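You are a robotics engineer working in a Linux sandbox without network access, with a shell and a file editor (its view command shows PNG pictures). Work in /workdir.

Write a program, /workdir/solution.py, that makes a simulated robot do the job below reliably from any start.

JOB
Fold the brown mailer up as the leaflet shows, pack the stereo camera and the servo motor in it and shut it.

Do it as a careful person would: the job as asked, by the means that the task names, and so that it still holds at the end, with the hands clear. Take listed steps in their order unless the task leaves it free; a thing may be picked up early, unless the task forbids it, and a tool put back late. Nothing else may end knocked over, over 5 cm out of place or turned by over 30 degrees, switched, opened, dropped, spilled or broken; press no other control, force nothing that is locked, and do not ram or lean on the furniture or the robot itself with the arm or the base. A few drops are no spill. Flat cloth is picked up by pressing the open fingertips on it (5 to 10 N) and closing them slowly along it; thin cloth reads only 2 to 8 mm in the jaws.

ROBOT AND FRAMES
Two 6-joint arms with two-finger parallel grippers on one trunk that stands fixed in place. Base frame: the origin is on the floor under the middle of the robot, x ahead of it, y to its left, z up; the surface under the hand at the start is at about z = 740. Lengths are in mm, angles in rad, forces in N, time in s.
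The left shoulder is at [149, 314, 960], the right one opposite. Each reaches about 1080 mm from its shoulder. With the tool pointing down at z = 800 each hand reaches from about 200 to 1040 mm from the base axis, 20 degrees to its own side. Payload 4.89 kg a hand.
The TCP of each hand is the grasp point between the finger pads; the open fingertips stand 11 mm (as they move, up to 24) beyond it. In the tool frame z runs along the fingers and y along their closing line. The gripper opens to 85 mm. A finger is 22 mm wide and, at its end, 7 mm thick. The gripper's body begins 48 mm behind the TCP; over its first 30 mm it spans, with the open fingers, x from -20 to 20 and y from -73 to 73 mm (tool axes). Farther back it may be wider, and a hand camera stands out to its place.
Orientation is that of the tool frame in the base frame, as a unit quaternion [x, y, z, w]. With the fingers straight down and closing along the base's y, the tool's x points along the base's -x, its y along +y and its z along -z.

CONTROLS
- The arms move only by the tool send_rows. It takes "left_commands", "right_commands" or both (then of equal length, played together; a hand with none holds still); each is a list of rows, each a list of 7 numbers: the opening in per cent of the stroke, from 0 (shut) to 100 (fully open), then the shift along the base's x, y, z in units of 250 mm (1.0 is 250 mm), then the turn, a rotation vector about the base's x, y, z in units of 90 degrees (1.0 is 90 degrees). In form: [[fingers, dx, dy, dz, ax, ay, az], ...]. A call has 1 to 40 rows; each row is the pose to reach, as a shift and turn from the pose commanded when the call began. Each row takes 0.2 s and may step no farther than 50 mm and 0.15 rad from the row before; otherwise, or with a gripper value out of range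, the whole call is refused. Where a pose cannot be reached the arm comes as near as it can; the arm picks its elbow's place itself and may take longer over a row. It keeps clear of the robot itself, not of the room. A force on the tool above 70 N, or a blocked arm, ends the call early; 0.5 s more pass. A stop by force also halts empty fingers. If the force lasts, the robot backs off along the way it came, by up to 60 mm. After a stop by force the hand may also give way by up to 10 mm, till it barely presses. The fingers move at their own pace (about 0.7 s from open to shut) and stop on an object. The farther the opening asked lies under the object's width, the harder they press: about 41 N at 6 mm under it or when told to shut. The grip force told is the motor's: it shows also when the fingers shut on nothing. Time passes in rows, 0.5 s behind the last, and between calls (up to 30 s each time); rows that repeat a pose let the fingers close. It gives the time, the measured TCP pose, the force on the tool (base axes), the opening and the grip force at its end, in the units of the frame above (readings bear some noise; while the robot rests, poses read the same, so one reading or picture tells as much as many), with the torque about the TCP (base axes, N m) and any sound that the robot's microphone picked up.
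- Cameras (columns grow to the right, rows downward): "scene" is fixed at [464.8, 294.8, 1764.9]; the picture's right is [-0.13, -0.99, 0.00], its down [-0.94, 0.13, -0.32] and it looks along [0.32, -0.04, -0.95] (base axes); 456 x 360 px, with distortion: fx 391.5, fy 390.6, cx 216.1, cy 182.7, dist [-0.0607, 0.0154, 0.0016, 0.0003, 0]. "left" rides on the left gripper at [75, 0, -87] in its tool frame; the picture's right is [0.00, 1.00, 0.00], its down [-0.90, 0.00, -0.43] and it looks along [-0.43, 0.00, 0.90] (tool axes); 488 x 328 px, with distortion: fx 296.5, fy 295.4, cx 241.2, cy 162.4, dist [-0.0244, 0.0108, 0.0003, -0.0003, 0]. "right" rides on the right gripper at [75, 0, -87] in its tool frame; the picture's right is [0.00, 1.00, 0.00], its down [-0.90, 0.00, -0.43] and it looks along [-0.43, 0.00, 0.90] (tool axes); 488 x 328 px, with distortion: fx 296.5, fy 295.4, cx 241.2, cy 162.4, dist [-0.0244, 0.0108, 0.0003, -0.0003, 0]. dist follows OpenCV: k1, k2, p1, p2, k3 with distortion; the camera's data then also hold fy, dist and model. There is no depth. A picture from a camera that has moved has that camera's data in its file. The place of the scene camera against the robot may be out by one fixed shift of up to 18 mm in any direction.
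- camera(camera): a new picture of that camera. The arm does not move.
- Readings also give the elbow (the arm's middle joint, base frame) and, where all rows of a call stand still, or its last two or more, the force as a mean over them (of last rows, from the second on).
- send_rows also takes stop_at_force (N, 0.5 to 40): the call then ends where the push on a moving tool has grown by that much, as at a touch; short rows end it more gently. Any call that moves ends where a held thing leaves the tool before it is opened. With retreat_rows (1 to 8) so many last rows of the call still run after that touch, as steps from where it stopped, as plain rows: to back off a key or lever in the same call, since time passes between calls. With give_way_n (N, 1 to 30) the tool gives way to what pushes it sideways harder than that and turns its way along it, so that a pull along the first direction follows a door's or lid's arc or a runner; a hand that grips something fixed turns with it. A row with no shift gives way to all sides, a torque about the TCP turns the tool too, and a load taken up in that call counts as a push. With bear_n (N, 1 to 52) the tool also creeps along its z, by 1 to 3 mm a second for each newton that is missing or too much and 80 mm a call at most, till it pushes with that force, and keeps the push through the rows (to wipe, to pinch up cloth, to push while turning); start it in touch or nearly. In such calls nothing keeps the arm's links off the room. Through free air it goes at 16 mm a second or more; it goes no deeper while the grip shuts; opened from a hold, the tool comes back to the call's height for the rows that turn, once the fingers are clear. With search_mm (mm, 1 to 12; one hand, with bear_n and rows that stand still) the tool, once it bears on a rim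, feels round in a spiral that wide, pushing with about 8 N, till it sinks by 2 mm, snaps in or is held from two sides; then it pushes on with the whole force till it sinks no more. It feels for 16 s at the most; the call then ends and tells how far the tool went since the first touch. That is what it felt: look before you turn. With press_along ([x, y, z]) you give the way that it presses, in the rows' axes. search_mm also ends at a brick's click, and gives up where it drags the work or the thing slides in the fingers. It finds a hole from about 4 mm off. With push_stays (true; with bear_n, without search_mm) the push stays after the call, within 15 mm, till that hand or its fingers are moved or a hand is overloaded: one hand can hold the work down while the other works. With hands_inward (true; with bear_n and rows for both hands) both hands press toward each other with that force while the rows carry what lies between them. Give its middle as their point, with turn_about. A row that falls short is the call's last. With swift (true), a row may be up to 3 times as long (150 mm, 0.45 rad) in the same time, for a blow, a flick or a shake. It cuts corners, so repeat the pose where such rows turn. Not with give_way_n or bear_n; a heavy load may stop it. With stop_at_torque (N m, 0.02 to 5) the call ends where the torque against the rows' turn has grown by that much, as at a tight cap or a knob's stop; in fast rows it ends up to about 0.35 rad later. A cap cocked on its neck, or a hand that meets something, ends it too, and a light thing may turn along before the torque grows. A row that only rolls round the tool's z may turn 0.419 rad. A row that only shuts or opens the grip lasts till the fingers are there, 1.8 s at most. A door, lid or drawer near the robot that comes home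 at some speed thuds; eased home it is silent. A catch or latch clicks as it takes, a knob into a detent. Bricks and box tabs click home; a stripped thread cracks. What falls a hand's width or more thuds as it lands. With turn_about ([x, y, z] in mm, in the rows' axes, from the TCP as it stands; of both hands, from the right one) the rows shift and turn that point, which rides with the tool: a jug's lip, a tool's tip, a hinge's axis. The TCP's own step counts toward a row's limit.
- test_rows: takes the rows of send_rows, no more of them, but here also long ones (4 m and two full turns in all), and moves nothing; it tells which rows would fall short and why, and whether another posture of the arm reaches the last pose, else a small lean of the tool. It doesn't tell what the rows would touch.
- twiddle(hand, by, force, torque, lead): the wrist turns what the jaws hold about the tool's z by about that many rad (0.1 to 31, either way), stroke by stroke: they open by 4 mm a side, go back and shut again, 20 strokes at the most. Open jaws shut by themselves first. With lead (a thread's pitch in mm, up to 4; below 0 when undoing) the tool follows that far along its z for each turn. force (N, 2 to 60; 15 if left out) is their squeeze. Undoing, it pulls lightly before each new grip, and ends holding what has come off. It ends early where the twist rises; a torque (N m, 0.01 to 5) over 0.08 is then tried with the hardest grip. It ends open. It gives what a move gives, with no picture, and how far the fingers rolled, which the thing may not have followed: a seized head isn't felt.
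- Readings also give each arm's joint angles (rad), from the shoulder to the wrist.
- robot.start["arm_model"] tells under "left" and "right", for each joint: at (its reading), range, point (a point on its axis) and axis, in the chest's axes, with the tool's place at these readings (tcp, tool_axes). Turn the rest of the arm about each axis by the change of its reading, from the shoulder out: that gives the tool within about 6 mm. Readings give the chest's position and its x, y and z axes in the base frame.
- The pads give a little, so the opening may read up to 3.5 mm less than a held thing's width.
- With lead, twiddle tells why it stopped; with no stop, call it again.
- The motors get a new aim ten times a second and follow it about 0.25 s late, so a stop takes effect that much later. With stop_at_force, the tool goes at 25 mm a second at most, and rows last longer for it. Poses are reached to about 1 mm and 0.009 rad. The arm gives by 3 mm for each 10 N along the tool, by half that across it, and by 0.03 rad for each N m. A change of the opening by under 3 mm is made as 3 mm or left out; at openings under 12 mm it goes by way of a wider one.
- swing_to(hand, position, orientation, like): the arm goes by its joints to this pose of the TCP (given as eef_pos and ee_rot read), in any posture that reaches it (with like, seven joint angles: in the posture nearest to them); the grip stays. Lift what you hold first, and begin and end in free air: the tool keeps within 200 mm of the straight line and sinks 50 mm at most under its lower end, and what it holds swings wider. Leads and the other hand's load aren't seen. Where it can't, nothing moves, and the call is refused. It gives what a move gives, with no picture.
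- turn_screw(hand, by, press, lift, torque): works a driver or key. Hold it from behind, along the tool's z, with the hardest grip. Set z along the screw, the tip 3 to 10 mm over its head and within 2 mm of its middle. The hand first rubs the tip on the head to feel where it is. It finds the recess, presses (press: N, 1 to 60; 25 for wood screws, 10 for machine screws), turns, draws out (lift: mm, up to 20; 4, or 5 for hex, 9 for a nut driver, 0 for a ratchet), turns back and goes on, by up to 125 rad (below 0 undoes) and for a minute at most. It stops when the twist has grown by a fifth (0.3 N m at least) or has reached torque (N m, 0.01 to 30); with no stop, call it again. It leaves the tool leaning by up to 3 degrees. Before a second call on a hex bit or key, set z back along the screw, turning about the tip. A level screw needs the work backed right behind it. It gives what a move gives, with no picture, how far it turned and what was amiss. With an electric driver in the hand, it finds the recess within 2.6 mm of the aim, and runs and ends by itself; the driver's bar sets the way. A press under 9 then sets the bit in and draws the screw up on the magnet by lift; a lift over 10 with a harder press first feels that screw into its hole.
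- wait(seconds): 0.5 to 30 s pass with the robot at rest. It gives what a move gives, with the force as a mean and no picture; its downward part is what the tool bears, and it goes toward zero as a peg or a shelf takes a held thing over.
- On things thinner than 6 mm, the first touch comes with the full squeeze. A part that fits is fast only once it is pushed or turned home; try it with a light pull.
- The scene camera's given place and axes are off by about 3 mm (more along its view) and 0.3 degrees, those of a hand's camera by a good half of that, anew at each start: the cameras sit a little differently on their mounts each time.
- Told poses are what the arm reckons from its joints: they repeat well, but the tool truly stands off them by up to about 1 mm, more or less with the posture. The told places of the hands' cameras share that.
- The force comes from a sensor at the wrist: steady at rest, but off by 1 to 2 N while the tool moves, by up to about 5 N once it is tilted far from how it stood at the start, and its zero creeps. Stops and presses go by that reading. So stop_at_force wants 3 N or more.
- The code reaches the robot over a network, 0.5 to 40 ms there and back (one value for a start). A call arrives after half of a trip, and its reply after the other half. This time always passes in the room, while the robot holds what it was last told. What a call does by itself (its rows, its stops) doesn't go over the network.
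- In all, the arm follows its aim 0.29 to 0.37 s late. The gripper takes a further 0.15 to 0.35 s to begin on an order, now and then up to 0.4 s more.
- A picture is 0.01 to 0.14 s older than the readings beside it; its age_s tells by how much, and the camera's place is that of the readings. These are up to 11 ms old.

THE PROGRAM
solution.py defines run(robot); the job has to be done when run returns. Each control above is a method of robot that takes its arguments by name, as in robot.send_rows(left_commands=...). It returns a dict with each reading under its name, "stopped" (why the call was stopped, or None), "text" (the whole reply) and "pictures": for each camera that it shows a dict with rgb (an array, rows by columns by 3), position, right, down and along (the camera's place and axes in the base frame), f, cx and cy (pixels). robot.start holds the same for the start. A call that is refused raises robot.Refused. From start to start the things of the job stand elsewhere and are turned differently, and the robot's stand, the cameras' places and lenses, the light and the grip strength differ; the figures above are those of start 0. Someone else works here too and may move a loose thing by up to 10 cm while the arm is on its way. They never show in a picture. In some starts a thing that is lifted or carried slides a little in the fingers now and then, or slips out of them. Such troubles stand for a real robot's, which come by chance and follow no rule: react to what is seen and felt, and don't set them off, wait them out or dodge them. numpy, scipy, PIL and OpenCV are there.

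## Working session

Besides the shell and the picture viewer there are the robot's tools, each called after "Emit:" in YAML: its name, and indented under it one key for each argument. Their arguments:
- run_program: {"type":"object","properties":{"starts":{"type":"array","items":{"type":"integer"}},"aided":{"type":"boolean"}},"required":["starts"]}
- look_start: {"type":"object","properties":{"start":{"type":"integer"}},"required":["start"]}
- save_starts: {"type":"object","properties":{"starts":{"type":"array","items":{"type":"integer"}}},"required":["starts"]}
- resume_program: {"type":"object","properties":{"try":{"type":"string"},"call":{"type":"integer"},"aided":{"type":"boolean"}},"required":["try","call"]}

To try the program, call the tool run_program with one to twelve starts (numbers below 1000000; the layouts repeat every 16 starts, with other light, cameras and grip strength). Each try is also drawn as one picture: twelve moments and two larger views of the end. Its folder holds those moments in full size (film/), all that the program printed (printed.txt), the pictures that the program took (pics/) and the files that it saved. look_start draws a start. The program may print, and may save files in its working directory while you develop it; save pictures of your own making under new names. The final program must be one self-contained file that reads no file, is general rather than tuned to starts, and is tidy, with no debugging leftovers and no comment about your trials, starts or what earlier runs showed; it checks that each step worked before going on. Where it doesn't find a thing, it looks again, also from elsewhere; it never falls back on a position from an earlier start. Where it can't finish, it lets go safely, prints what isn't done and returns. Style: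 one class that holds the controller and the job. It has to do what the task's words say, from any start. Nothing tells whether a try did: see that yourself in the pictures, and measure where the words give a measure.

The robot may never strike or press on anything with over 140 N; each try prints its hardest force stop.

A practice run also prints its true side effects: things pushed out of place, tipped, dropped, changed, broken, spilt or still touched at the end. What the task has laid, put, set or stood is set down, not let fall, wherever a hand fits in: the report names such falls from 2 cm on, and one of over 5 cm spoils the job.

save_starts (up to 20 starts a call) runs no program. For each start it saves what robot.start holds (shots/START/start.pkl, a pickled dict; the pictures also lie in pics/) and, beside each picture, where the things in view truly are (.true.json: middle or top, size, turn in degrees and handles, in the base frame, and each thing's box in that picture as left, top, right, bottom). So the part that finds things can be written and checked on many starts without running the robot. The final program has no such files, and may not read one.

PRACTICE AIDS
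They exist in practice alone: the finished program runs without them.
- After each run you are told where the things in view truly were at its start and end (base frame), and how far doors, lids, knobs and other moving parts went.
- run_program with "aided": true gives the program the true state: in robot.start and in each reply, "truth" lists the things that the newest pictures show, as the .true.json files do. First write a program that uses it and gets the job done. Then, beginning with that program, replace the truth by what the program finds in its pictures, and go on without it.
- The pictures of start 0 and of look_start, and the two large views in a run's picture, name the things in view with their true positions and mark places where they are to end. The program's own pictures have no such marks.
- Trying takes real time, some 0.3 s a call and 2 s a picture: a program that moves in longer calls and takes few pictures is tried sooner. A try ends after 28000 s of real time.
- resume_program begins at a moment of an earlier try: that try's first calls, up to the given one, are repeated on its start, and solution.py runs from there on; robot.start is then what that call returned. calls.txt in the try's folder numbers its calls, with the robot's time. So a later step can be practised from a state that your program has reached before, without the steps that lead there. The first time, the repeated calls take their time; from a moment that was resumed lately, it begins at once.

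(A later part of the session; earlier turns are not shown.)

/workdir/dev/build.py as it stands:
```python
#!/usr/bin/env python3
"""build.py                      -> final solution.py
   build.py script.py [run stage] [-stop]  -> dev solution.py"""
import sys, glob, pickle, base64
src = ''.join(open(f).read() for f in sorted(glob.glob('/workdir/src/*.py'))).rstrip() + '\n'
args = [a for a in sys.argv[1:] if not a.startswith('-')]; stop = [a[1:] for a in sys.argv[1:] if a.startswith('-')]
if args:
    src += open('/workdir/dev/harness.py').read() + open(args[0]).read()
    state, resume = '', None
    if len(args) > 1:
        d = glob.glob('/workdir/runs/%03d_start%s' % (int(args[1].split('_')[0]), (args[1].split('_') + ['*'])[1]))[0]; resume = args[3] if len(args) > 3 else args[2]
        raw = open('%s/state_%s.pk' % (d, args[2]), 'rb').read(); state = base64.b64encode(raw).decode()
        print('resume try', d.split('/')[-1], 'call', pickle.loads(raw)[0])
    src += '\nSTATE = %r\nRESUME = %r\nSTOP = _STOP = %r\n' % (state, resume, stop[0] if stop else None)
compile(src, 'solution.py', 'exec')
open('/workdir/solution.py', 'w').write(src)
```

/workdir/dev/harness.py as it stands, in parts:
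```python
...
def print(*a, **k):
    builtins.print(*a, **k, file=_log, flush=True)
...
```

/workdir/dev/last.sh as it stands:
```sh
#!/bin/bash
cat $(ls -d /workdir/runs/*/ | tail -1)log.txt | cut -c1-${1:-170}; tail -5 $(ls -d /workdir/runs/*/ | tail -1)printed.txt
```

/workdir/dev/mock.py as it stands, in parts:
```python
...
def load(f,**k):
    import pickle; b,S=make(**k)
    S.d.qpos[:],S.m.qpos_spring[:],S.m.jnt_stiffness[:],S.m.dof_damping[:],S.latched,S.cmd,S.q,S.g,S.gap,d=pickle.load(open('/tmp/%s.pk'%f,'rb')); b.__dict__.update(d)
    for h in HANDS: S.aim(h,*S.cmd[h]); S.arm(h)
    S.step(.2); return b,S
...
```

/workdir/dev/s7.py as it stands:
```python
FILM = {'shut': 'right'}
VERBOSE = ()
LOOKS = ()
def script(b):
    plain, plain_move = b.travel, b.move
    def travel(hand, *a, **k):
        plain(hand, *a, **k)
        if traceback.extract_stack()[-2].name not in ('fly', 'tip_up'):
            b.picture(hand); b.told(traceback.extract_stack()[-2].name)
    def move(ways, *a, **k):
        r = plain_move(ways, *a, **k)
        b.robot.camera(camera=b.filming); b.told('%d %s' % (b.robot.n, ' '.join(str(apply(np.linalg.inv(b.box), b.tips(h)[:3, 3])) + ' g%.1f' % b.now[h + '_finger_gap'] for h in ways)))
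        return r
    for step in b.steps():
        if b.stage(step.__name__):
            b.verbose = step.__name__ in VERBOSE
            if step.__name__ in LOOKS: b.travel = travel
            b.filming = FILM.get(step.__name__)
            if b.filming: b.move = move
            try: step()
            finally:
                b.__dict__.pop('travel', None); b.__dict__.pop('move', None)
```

View /workdir/pics/m.png

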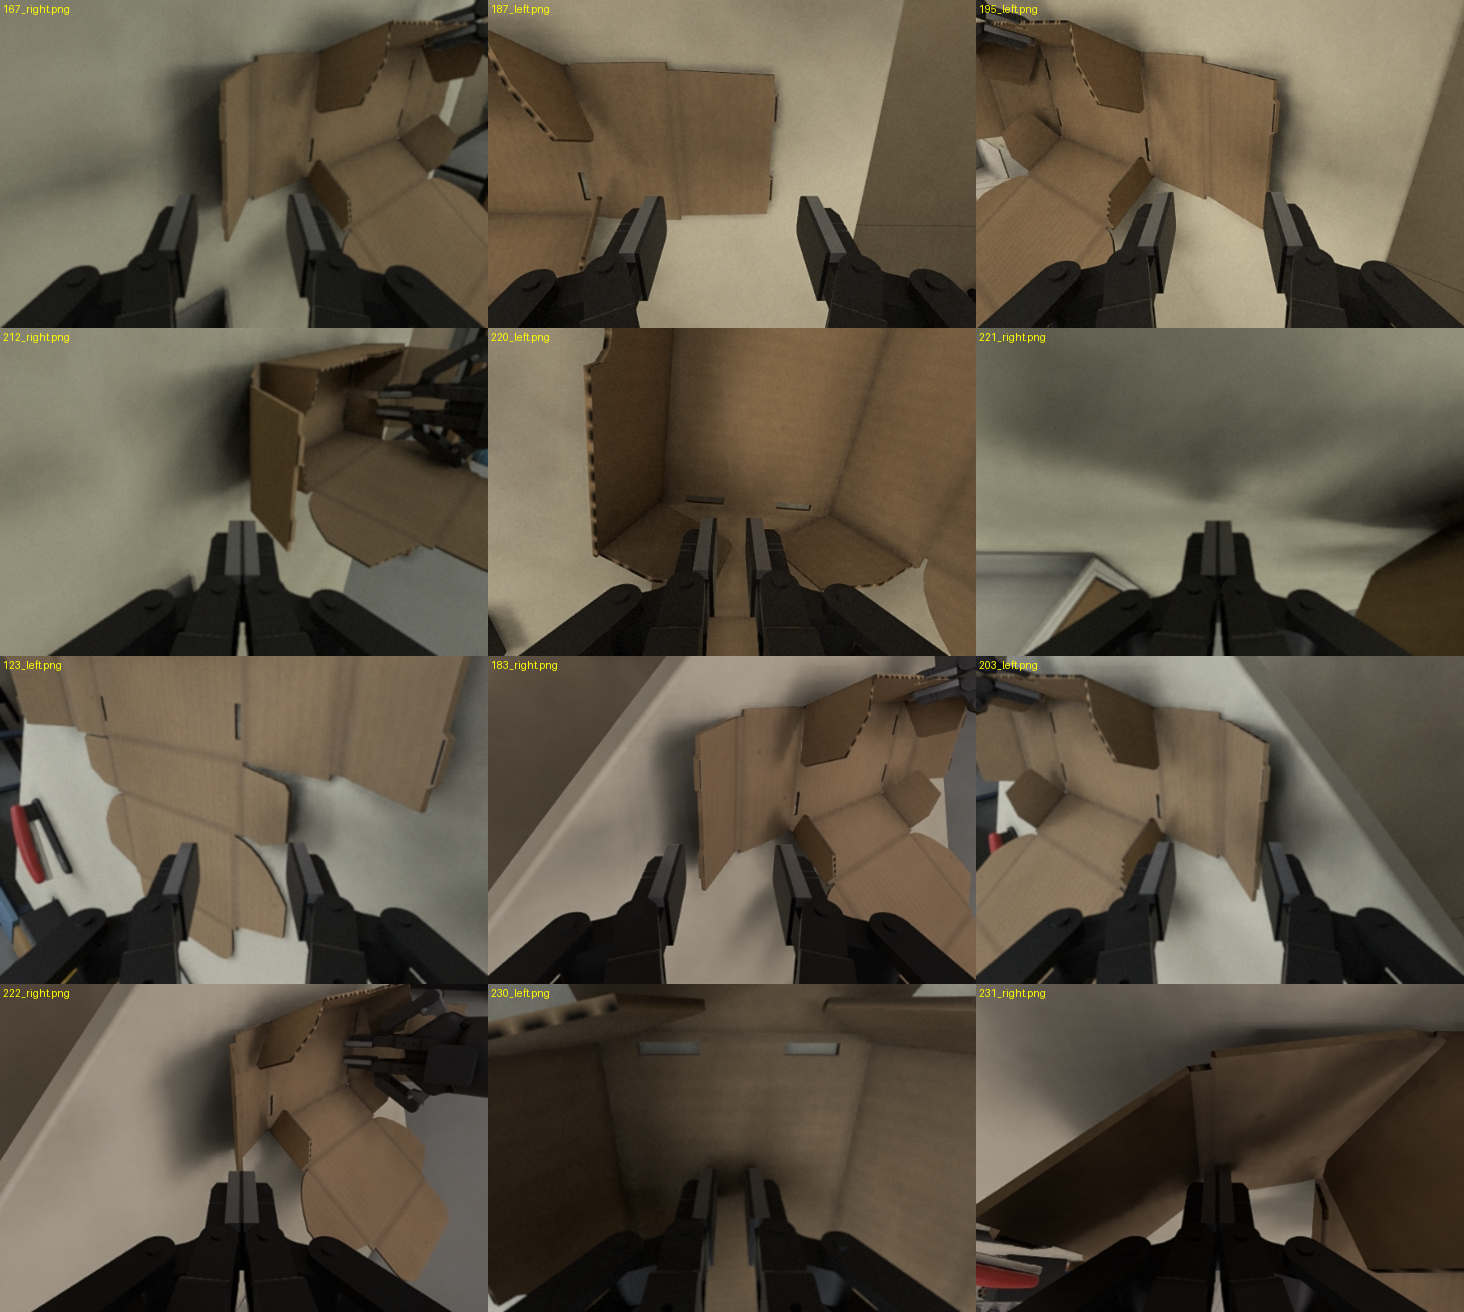

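```bash
cd /workdir && sed -i "1s/.*/FILM = {'raise_sides': 'scene', 'lock_right': 'scene', 'fold_end_walls': 'left'}/" dev/s7.py && python3 dev/build.py dev/s7.py 55_17 raise_sides -lock_right; sed -n 140,175p runs/055_start17/calls.txt | tr '\n' ';'
```

```text
resume try 055_start17 call 146
140 359.5 s send_rows;141 361.2 s send_rows;142 368.3 s send_rows;143 371.6 s send_rows;144 373.4 s send_rows;145 375.3 s send_rows;146 376.6 s send_rows;147 378.3 s send_rows;148 378.3 s camera;149 381.8 s send_rows;150 384.1 s send_rows;151 387.4 s send_rows;152 393.1 s send_rows;153 395.4 s send_rows;154 398.2 s send_rows;155 399.3 s send_rows;156 402.8 s send_rows;157 404.2 s send_rows;158 407.3 s send_rows;159 409.4 s send_rows;160 410.7 s send_rows;161 411.8 s send_rows;162 412.8 s send_rows;163 413.9 s send_rows;164 415.0 s send_rows;165 420.1 s send_rows;166 420.1 s camera;167 423.6 s send_rows;168 425.5 s send_rows;169 426.6 s send_rows;170 429.8 s send_rows;171 435.5 s send_rows;172 437.8 s send_rows;173 440.2 s send_rows;174 441.3 s send_rows;175 443.0 s send_rows;
```

Emit:
resume_program:
  try: "055_start17"
  call: 146
  aided: true

```text
start 17: the program ran to its end; ended at 442 s after 53 calls; force stops 0; side effects: parts mailer front is still touched; picture: runs/056_start17/film.png
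truly, at the start (base frame, mm): brown mailer middle [800.0, 327.0, 741.0], turned -157.0 degrees; stereo camera middle [956.0, 529.0, 750.0], turned -107.0 degrees; brown mailer inside top [801.0, 323.0, 743.0], turned -157.0 degrees; servo motor middle [601.0, 146.0, 749.0], turned -146.0 degrees; brown mailer right inner wall middle [631.0, 256.0, 741.0], turned to 0.0 degrees (shut 90.0, open 0.0); brown mailer right lid wing middle [772.0, 136.0, 741.0], turned to 0.0 degrees (shut 90.0, open 0.0); brown mailer right back ear middle [731.0, 209.0, 741.0], turned to 0.0 degrees (shut 90.0, open 0.0); brown mailer right wall top middle [660.0, 269.0, 741.0], turned to 0.0 degrees (shut 90.0, open 0.0); brown mailer right front ear middle [668.0, 361.0, 741.0], turned to -0.0 degrees (shut 90.0, open 0.0); brown mailer right outer wall middle [691.0, 281.0, 741.0], turned to -0.0 degrees (shut 90.0, open 0.0); brown mailer lid middle [863.0, 174.0, 741.0], turned to -0.0 degrees (shut 90.0, open 0.0); brown mailer front wall middle [768.0, 404.0, 741.0], turned to 0.0 degrees (shut 90.0, open 0.0); brown mailer tuck flap middle [893.0, 102.0, 741.0], turned to -0.0 degrees (shut 90.0, open 0.0); brown mailer back wall middle [832.0, 249.0, 741.0], turned to -0.0 degrees (shut 90.0, open 0.0)
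truly, at the end (base frame, mm): brown mailer middle [545.0, -4.0, 744.0], turned -89.0 degrees; stereo camera middle [956.0, 529.0, 750.0], turned -107.0 degrees; brown mailer inside top [549.0, -4.0, 746.0], turned -89.0 degrees; servo motor middle [369.0, -45.0, 749.0], turned 90.0 degrees; brown mailer right front ear middle [502.0, -103.0, 775.0], turned to 59.2 degrees (shut 90.0, open 0.0); brown mailer front wall middle [480.0, -6.0, 771.0], turned to 67.3 degrees (shut 90.0, open 0.0); brown mailer left inner wall middle [542.0, 133.0, 828.0], turned to 14.3 degrees (shut 90.0, open 0.0); brown mailer right outer wall middle [548.0, -118.0, 755.0], turned to 29.0 degrees (shut 90.0, open 0.0); brown mailer left wall top middle [542.0, 120.0, 799.0], turned to -0.7 degrees (shut 90.0, open 0.0); brown mailer right wall top middle [549.0, -148.0, 770.0], turned to 1.3 degrees (shut 90.0, open 0.0); brown mailer right inner wall middle [549.0, -165.0, 797.0], turned to 32.4 degrees (shut 90.0, open 0.0); brown mailer right back ear middle [599.0, -95.0, 778.0], turned to 75.2 degrees (shut 90.0, open 0.0); brown mailer left outer wall middle [543.0, 101.0, 772.0], turned to 53.1 degrees (shut 90.0, open 0.0); brown mailer left back ear middle [595.0, 87.0, 784.0], turned to 74.5 degrees (shut 90.0, open 0.0); brown mailer left front ear middle [500.0, 85.0, 782.0], turned to 75.9 degrees (shut 90.0, open 0.0); brown mailer left lid wing middle [662.0, 94.0, 839.0], turned to 0.8 degrees (shut 90.0, open 0.0)
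truly, parts that move: brown mailer right inner wall turns from 90 (shut) to 0 (open) degrees: 0 at the start, 0 to 61.6 on the way, 32.4 at the end; brown mailer right lid wing turns from 90 (shut) to 0 (open) degrees: 0 at the start, 0 to 0.1 on the way, 0.1 at the end; brown mailer right back ear turns from 90 (shut) to 0 (open) degrees: 0 at the start, 0 to 137.1 on the way, 75.2 at the end; brown mailer right wall top turns from 90 (shut) to 0 (open) degrees: 0 at the start, -1.4 to 11.2 on the way, 1.3 at the end; brown mailer right front ear turns from 90 (shut) to 0 (open) degrees: -0 at the start, -0 to 136.8 on the way, 59.2 at the end; brown mailer right outer wall turns from 90 (shut) to 0 (open) degrees: -0 at the start, -0.2 to 76.2 on the way, 29 at the end; brown mailer lid turns from 90 (shut) to 0 (open) degrees: -0 at the start, -1.4 to 0.5 on the way, -0.4 at the end; brown mailer front wall turns from 90 (shut) to 0 (open) degrees: 0 at the start, 0 to 123.2 on the way, 67.3 at the end
```

```bash
cd /workdir && dev/last.sh 210; for r in 055_start17 055_start30 055_start29 055_start25; do python3 - <<EOF
import pickle
s=pickle.load(open('runs/$r/state_raise_sides.pk','rb'))
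print('$r', s[1]['now']['left_gripper_force'], s[1]['now']['left_finger_gap'], s[1]['now']['left_force'])
EOF
done
```

```text
== raise_sides call 146 t 377
  T 148 [213.2   0.   67.3] g40.0 b52 f67 lbe64 lfe63 li33 rbe63 rfe64 ri29 | d [-0.4 -0.7] -0 z742 tilt0  L[-1. -3.  7.] g3.0/37 R[-1.  4. -3.] g40.0/0
  fit149 started r 0.76/121 moved [-0.6 -0.6 -0.2] err [-0.2  0.1  0.2]  |
  T 151 [155.5   0.   34.4] g40.0 f67 lbe64 lfe63 li33 rbe63 rfe64 ri40 ro5 rt4 | d [ 0.2 -0.1] -0 z742 tilt0  L[ 0. -3.  6.] g3.0/36 R[ 1.  3. -3.] g40.0/0
  T 153 [170.6   0.   23.8] g3.0 f67 lbe64 lfe63 li33 rbe63 rfe64 ri44 ro4 rt5 | d [ 1.2 -0.1] -0 z742 tilt0  L[ 2. -3.  6.] g3.0/36 R[-5.  3. -2.] g3.0/37
  T 155 [150.2   0.   46. ] g3.0 f67 lbe64 lfe63 li33 rbe63 rfe64 ri61 ro19 rt11 | d [ 1.2 -0.1] -0 z742 tilt0  L[ 1. -3.  7.] g3.0/36
  T 157 [82.1  0.  94.1] g3.0 b52 f66 lbe64 lfe63 lo3 rbe80 rfe83 ri24 ro76 | d [-12.8  -3. ] -0 z747 tilt3  L[-2.  0. -0.] g3.3/37 R[ 2. -4.  3.] g3.0/37
  T 159 [146.    0.   71.7] g3.3 b52 f66 lbe64 lfe63 lo4 rbe75 rfe75 ri38 ro25 | d [-8.8 -2.1] -0 z751 tilt5  L[6. 1. 2.] g3.3/37 R[-8. -2. -5.] g3.3/36
  T 161 [146.    0.   71.7] g20.0 b52 f66 lbe64 lfe63 lo3 rbe75 rfe75 ri32 ro29 | d [-10.8  -4.1] -1 z748 tilt4  L[-1. -3. -0.] g3.0/37 R[-1.  1. -2.] g20.0/0
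  T 163 [164.6   0.  128.8] g20.0 b52 f66 lbe64 lfe63 lo3 rbe75 rfe75 ri32 ro29 | d [-9.8 -4.1] -1 z748 tilt4  L[-1. -3. -0.] g3.0/36 R[-1.  1. -2.] g20.0/0
  T 165 [ 67.4 -84.5  74.5] g34.0 b52 f66 lbe64 lfe63 li33 lo3 rbe75 rfe75 ri32 ro29 | d [-10.8  -4.1] -1 z748 tilt4  L[-1. -3. -0.] g3.0/36 R[ 1.  2. -3.] g34.0/0
  T 167 [ 42.  -64.1  24. ] g34.0 b54 f65 lbe64 lfe63 li33 rbe75 rfe75 ri32 ro29 | d [-12.8  -4. ] -0 z745 tilt3  L[-1. -3. -1.] g3.0/37 R[ 1.  2. -3.] g34.0/0
  T 169 [ 42.  -64.1  24. ] g3.3 b54 f65 lbe64 lfe63 li33 rbe75 rfe45 ri32 ro26 | d [-13.8  -3. ] 1 z745 tilt3  L[-3.  0.  0.] g3.3/37 R[ 4.  0. -3.] g3.3/37
  T 171 [-41.2 -63.6  20.8] g25.9 b54 f64 lbe64 lfe63 li33 rbe75 rfe45 ri32 ro27 | d [-13.8  -2. ] -0 z745 tilt4  L[-1. -2. -1.] g25.9/0 R[ 1.  2. -3.] g3.0/36
  T 173 [-74.9 -90.9  88. ] g25.9 b54 f64 lbe64 lfe63 li33 rbe75 rfe45 ri32 ro27 | d [-13.8  -3. ] -0 z745 tilt4  L[-1. -3. -1.] g25.9/0 R[ 0.  2. -4.] g3.0/37
  T 175 [ 42.  -64.1  21.3] g3.0 b54 f65 lbe64 lfe63 li33 rbe75 rfe45 ri32 ro26 | d [-13.8  -2. ] -0 z744 tilt2  L[-1. -3. -1.] g25.9/0 R[-0.  2. -3.] g3.0/37
  T 177 [ 42.  -64.1  18.8] g3.0 b54 f67 lbe64 lfe63 li33 rbe75 rfe45 ri32 ro25 | d [-13.8  -2. ] -0 z742 tilt1  L[-1. -3. -1.] g25.9/0 R[ 0.  2. -2.] g3.0/36
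  T 179 [ 42.  -64.1  16.3] g3.0 b54 f68 lbe64 lfe63 li33 rbe75 rfe45 ri32 ro24 | d [-13.8  -2. ] -0 z742 tilt0  L[-1. -3. -1.] g25.9/0 R[ 1.  2. -3.] g3.0/37
  T 181 [ 42.  -64.1  13.8] g3.0 b54 f67 lbe64 lfe63 li33 rbe75 rfe45 ri32 ro24 | d [-13.8  -2. ] -0 z741 tilt0  L[-1. -3. -1.] g25.9/0 R[-1.  1.  4.] g3.0/36
  T 183 [-213.2    0.    67.3] g40.0 b54 f67 lbe64 lfe63 li33 rbe75 rfe46 ri32 ro24 | d [-14.8  -2. ] -0 z742 tilt0  L[-1. -2. -1.] g40.0/0 R[ 1. -0.  6.] g3.0/37
  fit184 started l 0.26/38 moved [-0.4 -2.   0.3] err [14.4  0.   0.5] b48/54 li25/33 |rbe75 rfe46 ro24
  T 186 [-155.5    0.    34.4] g40.3 f68 lbe64 lfe63 li57 lo6 lt7 rbe75 rfe47 ri32 ro25 | d [-12.8  -2. ] -0 z742 tilt0  L[-4. -1. -1.] g40.3/1 R[3. 0. 5.] g3.0/37
   [187] stopped in row 7 (left hand): the held thing left the tool; the commanded pose is now the measured one
  T 189 [-170.6   -0.    23.8] g3.0 f67 lbe64 lfe63 li40 lo10 lt4 rbe75 rfe49 ri32 ro27 | d [-10.8  -3.1] -0 z742 tilt0  L[-11.  -1.  -0.] g3.0/37 R[13. -4. 13.] g3.0/37
  T 191 [-150.2    0.    46. ] g3.3 b54 f67 lbe64 lfe63 li54 lo30 lt10 rbe75 rfe49 ri32 ro27 | d [-9.8 -2.1] -0 z741 tilt0  L[-18.   1.   8.] g3.3/36 R[13. -3.  9.] g3.3/37
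  T 193 [-82.1   0.   94.1] g3.0 f68 lbe109 lfe128 lo101 rbe75 rfe59 ri32 ro28 | d [-15.8  -1. ] -0 z750 tilt5  L[-8.  1. -8.] g3.0/37 R[7. 1. 9.] g3.3/37
  T 195 [-146.     0.    71.7] g3.0 f67 lbe74 lfe76 li14 lo56 rbe75 rfe59 ri32 ro29 | d [-15.8  -1. ] -0 z744 tilt2  L[-2. -4.  1.] g3.0/36 R[-1.  3.  8.] g3.0/37
  T 197 [-146.     0.    71.7] g20.0 f67 lbe74 lfe75 li14 lo53 rbe75 rfe59 ri32 ro29 | d [-16.8  -3. ] 1 z744 tilt2  L[-1. -1. -1.] g20.0/0 R[1. 1. 9.] g3.3/37
  T 199 [-164.6    0.   128.8] g20.0 f67 lbe74 lfe75 li14 lo53 rbe75 rfe59 ri32 ro29 | d [-16.8  -3. ] 1 z744 tilt2  L[-0. -1. -2.] g20.0/0 R[1. 1. 8.] g3.3/36
== lock_right call 199 t 442
055_start17 36.8 3.0 [-4.1, 1.7, 7.6]
055_start30 34.4 2.9 [-2.6, 0.1, 8.0]
055_start29 39.5 2.9 [-2.7, -0.8, 8.9]
055_start25 24.8 3.2 [-1.4, -0.9, 6.8]
```

```bash
cd /workdir && python3 dev/build.py dev/s7.py 55_30 lock_right -lock_left
```

```text
resume try 055_start30 call 166
```

Emit:
resume_program:
  try: "055_start30"
  call: 166
  aided: true

```text
start 30: the program ran to its end; ended at 476 s after 31 calls; force stops 0; side effects: parts mailer right side is still touched; parts mailer right inner is still touched; picture: runs/057_start30/film.png
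truly, at the start (base frame, mm): brown mailer middle [763.0, 44.0, 741.0], turned 92.0 degrees; stereo camera middle [1039.0, 103.0, 750.0], turned 1.0 degrees; brown mailer inside top [759.0, 44.0, 743.0], turned 92.0 degrees; servo motor middle [456.0, 145.0, 749.0], turned -113.0 degrees; brown mailer left lid wing middle [600.0, -59.0, 741.0], turned to 0.0 degrees (shut 90.0, open 0.0); mailer leaflet middle [775.0, -271.0, 873.0], turned -180.0 degrees; brown mailer left back ear middle [684.0, -67.0, 741.0], turned to 0.0 degrees (shut 90.0, open 0.0); brown mailer tuck flap middle [519.0, 38.0, 741.0], turned to -0.0 degrees (shut 90.0, open 0.0); brown mailer right inner wall middle [758.0, 227.0, 741.0], turned to 0.0 degrees (shut 90.0, open 0.0); brown mailer lid middle [598.0, 40.0, 741.0], turned to -0.0 degrees (shut 90.0, open 0.0); brown mailer right wall top middle [759.0, 195.0, 741.0], turned to 0.0 degrees (shut 90.0, open 0.0); brown mailer left inner wall middle [768.0, -139.0, 741.0], turned to 0.0 degrees (shut 90.0, open 0.0); brown mailer right back ear middle [678.0, 150.0, 741.0], turned to 0.0 degrees (shut 90.0, open 0.0); brown mailer left wall top middle [767.0, -107.0, 741.0], turned to 0.0 degrees (shut 90.0, open 0.0); brown mailer right lid wing middle [594.0, 138.0, 741.0], turned to 0.0 degrees (shut 90.0, open 0.0); brown mailer right outer wall middle [760.0, 162.0, 741.0], turned to -0.0 degrees (shut 90.0, open 0.0)
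truly, at the end (base frame, mm): brown mailer middle [445.0, -7.0, 741.0], turned -87.0 degrees; stereo camera middle [1039.0, 103.0, 750.0], turned 1.0 degrees; brown mailer inside top [449.0, -7.0, 743.0], turned -87.0 degrees; servo motor middle [255.0, -20.0, 749.0], turned 90.0 degrees; brown mailer right inner wall middle [449.0, -76.0, 782.0], turned to 113.8 degrees (shut 90.0, open 0.0); brown mailer right wall top middle [450.0, -94.0, 804.0], turned to 31.9 degrees (shut 90.0, open 0.0); brown mailer right outer wall middle [450.0, -96.0, 771.0], turned to 89.5 degrees (shut 90.0, open 0.0); brown mailer right front ear middle [408.0, -95.0, 776.0], turned to 89.3 degrees (shut 90.0, open 0.0); brown mailer right back ear middle [491.0, -90.0, 776.0], turned to 89.3 degrees (shut 90.0, open 0.0); brown mailer left front ear middle [398.0, 83.0, 776.0], turned to 70.1 degrees (shut 90.0, open 0.0); brown mailer left wall top middle [438.0, 128.0, 783.0], turned to 0.1 degrees (shut 90.0, open 0.0); brown mailer left outer wall middle [439.0, 103.0, 761.0], turned to 41.6 degrees (shut 90.0, open 0.0); brown mailer left inner wall middle [437.0, 141.0, 812.0], turned to 26.1 degrees (shut 90.0, open 0.0); brown mailer left back ear middle [482.0, 86.0, 776.0], turned to 75.5 degrees (shut 90.0, open 0.0); brown mailer front wall middle [381.0, -11.0, 769.0], turned to 70.2 degrees (shut 90.0, open 0.0); brown mailer back wall middle [509.0, -4.0, 769.0], turned to 70.5 degrees (shut 90.0, open 0.0)
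truly, parts that move: brown mailer left lid wing turns from 90 (shut) to 0 (open) degrees: 0 at the start, -1.8 to 1 on the way, -1.4 at the end; brown mailer left back ear turns from 90 (shut) to 0 (open) degrees: 0 at the start, -1.6 to 137.5 on the way, 75.5 at the end; brown mailer tuck flap turns from 90 (shut) to 0 (open) degrees: -0 at the start, -0 to -0 on the way, -0 at the end; brown mailer right inner wall turns from 90 (shut) to 0 (open) degrees: 0 at the start, 0 to 117.3 on the way, 113.8 at the end; brown mailer lid turns from 90 (shut) to 0 (open) degrees: -0 at the start, -5.9 to 0.6 on the way, -0.9 at the end; brown mailer right wall top turns from 90 (shut) to 0 (open) degrees: 0 at the start, -2.6 to 31.9 on the way, 31.9 at the end; brown mailer left inner wall turns from 90 (shut) to 0 (open) degrees: 0 at the start, 0 to 58.9 on the way, 26.1 at the end; brown mailer right back ear turns from 90 (shut) to 0 (open) degrees: 0 at the start, 0 to 137.2 on the way, 89.3 at the end
```

```bash
cd /workdir && dev/last.sh 230
```

```text
== lock_right call 166 t 434
  T 168 [ 42. -54.  24.] g3.2 b57 f87 lfe82 li26 lo41 rbe75 rfe82 ri29 ro40 | d [-1.9  0.9] 1 z744 tilt1  R[ 1. -2.  5.] g3.2/34
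  T 170 [-95.   45.6 122.2] g0.0 b57 f87 lbe75 li26 lo41 rbe75 rfe82 ri29 ro40 | d [-1.9  0.9] 1 z743 tilt1  R[ 2. -0.  5.] g3.5/34
  T 172 [-95.   46.3  66.1] g0.0 f87 lbe75 lfe82 li26 lo41 rbe75 rfe82 ro40 | d [-1.9  0.9] 1 z743 tilt1  L[-1. -1. -1.] g0.0/31 R[ 2. -0.  5.] g3.5/34
  T 174 [-83.    3.   41.1] g12.8 b92 f87 lbe94 lfe86 li26 lo41 l-4 rbe87 rfe82 ro39 | d [-1.9  0.9] 1 z742 tilt1  L[-2. -1.  9.] g12.8/0 R[0. 1. 1.] g3.5/35
  T 176 [-83.    3.   41.1] g12.8 b92 f87 lbe94 lfe86 li26 lo41 l-5 rbe87 rfe82 ro39 | d [-1.9  0.9] 1 z742 tilt0  L[-3. -3. 15.] g12.8/0 R[ 1.  2. -0.] g3.5/34
  T 178 [ 42. -54.  24.] g26.1 b92 f88 lbe94 lfe86 li26 lo41 l-5 rbe87 rfe82 ro38 | d [-0.9  1.9] 2 z741 tilt0  L[-0. -2. 14.] g12.8/0 R[ 1. -1. -1.] g26.1/0
  T 180 [ 75.8 -54.   96.5] g26.1 b92 f88 lbe94 lfe86 li26 lo41 l-5 rfe83 ri32 | d [-0.9  1.9] 2 z741 tilt0  L[-1. -2. 14.] g12.8/0 R[ 1. -0. -1.] g26.1/0
  T 182 [216.    0.  105.5] g0.0 b92 f88 lbe94 lfe86 li26 lo41 l-5 ri32 | d [-0.9  1.9] 2 z741 tilt0  L[-1. -2. 15.] g12.8/0 R[ 1. -1. -2.] g0.0/31
  fit183 roll_side r 0.74/148 moved [0.2 2.  1.4] err [ 1.1  0.1 -0.4] l-1/-5 |
  T 185 [110.    0.   87.5] g0.0 b92 lbe94 lfe86 li26 lo41 rbe88 rfe87 ri36 ro67 | d [-1.1 -0.1] 0 z742 tilt0  L[-1. -2. 14.] g12.8/0 R[ 2. -1. -1.] g0.0/32
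  T 187 [-82.9   2.8  47.1] g12.8 b84 lbe85 lfe85 li26 lo41 rbe85 rfe85 ri36 ro67 | d [-1.1 -0.1] 0 z741 tilt0  R[ 2. -1. -1.] g0.0/31
  T 189 [73.   0.  79.2] g38.0 lbe84 lfe84 li26 lo41 rbe88 rfe88 ri67 ro84 rt9 | d [-2.1 -0. ] 0 z741 tilt0  R[ 1. -1.  2.] g38.0/0
  T 191 [74.5 24.  21.8] g35.7 b69 f69 lbe75 lfe75 li26 lo41 rbe89 rfe89 ri117 ro89 rt24 | d [1.2 9.9] 2 z741 tilt0  R[ 1. -5. 23.] g35.7/15
  T 193 [81.  24.  18.8] g34.5 b70 f69 lbe75 lfe75 li26 lo41 rbe89 rfe89 ri114 ro89 rt29 | d [ 3.2 10.8] 1 z741 tilt0  R[-10.  -1.  25.] g34.5/32
  T 195 [85.  24.  17.8] g33.6 b70 f70 lbe75 lfe70 li26 lo41 rbe89 rfe89 ri113 ro89 rt31 | d [ 7.2 11.7] 1 z741 tilt0  R[-8. -1. 24.] g33.6/36
FAILED RuntimeError("the tabs of the right side wall aren't in their slots") call 195 lock_right:1307/seat_tabs:1020
  T fail b70 f70 lbe75 lfe70 li26 lo41 rbe89 rfe89 ri113 ro89 rt31 | d [ 7.2 11.7] 1 z741 tilt0  R[-8. -1. 24.] g33.6/36
```

```bash
cd /workdir; cat dev/s8.py | head -40; for r in 047 048 049 050 051 052 053 054; do echo == $r; cut -c1-170 runs/${r}_start*/log.txt | grep -E '^  T|heard|FAIL' | head -14 | sed 's/  */ /g' | cut -c1-140; done | head -70
```

```text
def note(b, hand, tag=''):
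    t = {}
    for cam in (hand, OTHER[hand], 'scene'):
        b.robot.camera(camera=cam); t.update(b.robot.seen)
    g = lambda n: t.get('brown mailer ' + n, {}).get('now', np.nan)
    o, p, i = g(hand + ' outer wall'), g(hand + ' wall top'), g(hand + ' inner wall')
    u = 88 + 59 * cos(o) + 7 * cos(o + p) + 59.5 * cos(o + p + i); w = 59 * sin(o) + 7 * sin(o + p) + 59.5 * sin(o + p + i)
    D = np.linalg.inv(b.box) @ b.true_box(); m = apply(np.linalg.inv(b.box), (b.measured(hand) @ shift(tip_reach(b.gap[hand]) * W))[:3, 3])
    m2 = apply(np.linalg.inv(b.box), (b.measured(OTHER[hand]) @ shift(tip_reach(b.gap[OTHER[hand]]) * W))[:3, 3])
    print('%s %d o%.1f t%.1f i%.1f tab %.1f %.1f f%.1f b%.1f' % (tag, b.robot.n, o, p, i, u, w, g('front wall'), g('back wall')), 'd', D[:2, 3], '%.0f' % heading(D), 'at', m, m2, *b.hands(HANDS))
def script(b):
    h = 'right'
    if b.stage('lock_right'):
        b.right_walls('left'); note(b, h, 'walls')
        b.travel(h, *b.astride(h, 216, 104, 0, 8, 45), b.detour(h))
        b.sight(b.picture(h), 2)
        b.move({h: [b.astride(h, u, w, gap, 8, lean) for u, w, gap, lean in (
            (216, 44, 0, 45), (190, 36, 0, 45), (160, 55, 0, 45), (130, 77, 0, 42), (110, 86, 0, 37))]}, step=8)
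        note(b, h, 'up'); b.rise('left', 9.3); note(b, h, 'eased')
        b.move({h: [b.astride(h, u, w, gap, 8, lean) for u, w, gap, lean in ((88, 97, 0, 32), (66, 93, 0, 20), (56, 83, 20, 8), (54, 79, 38, 4))]}, step=8)
        note(b, h, 'over')
        b.move({h: [b.astride(h, *place) for place in ((52, 75, 54, 10), (49, 55, 54, 20), (50, 43, 48, 27), (52, 29, 41, 34), (55, 20, 37), (58, 15, 33))]}, 5, 4)
        note(b, h, 'rolled')
        b.move({h: [b.astride(h, u, 15 - (u - 60) / 5, 87 - u) for u in (60, 63, 66, 69, 72, 75)]}); note(b, h, 'squeeze')
    if b.stage('seat'):
        b.move({h: [b.astride(h, 85, 11, 0)] * 5}); note(b, h, 'pinch')
        b.move({h: [b.astride(h, 81.5, 11, 7)] * 5})
        for w in (-3, -6, -9, -12):
            b.move({h: [b.astride(h, 81.5, w, 7)]}, step=2); note(b, h, 'w%d' % w)
== 047
 T b92 f92 lbe92 lfe90 li25 lo42 l-4 rfe87 ri33 | d [-0.1 2. ] -0 z742 tilt0 L[-0. -0. 14.] g13.3/0
== 048
 T b92 f92 lbe91 lfe90 li25 lo42 l-4 rfe87 ri33 | d [-1.1 2. ] -0 z742 tilt0 L[-0. -1. 14.] g13.3/0
== 049
 T b92 f92 lbe92 lfe89 li25 lo42 l-4 rfe87 ri33 | d [-0.1 1. ] -0 z741 tilt0 L[-0. -0. 14.] g13.3/0
== 050
== 051
 [224] heard: click, click
== 052
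 T free b91 f91 lbe87 lfe87 li25 lo42 rfe89 ro90 | d [0.5 4.2] -0 z743 tilt2 L[-1. -0. -1.] g12.7/0
== 053
 [187] heard: click, click
 [204] heard: click, click
 T end b89 f90 lfe89 lo89 lt91 rfe89 ri87 ro89 rt92 | d [ 0.6 -0.8] 0 z741 tilt0 L[ 1. -1. -1.] g24.1/0
== 054
 [209] heard: click, click
```

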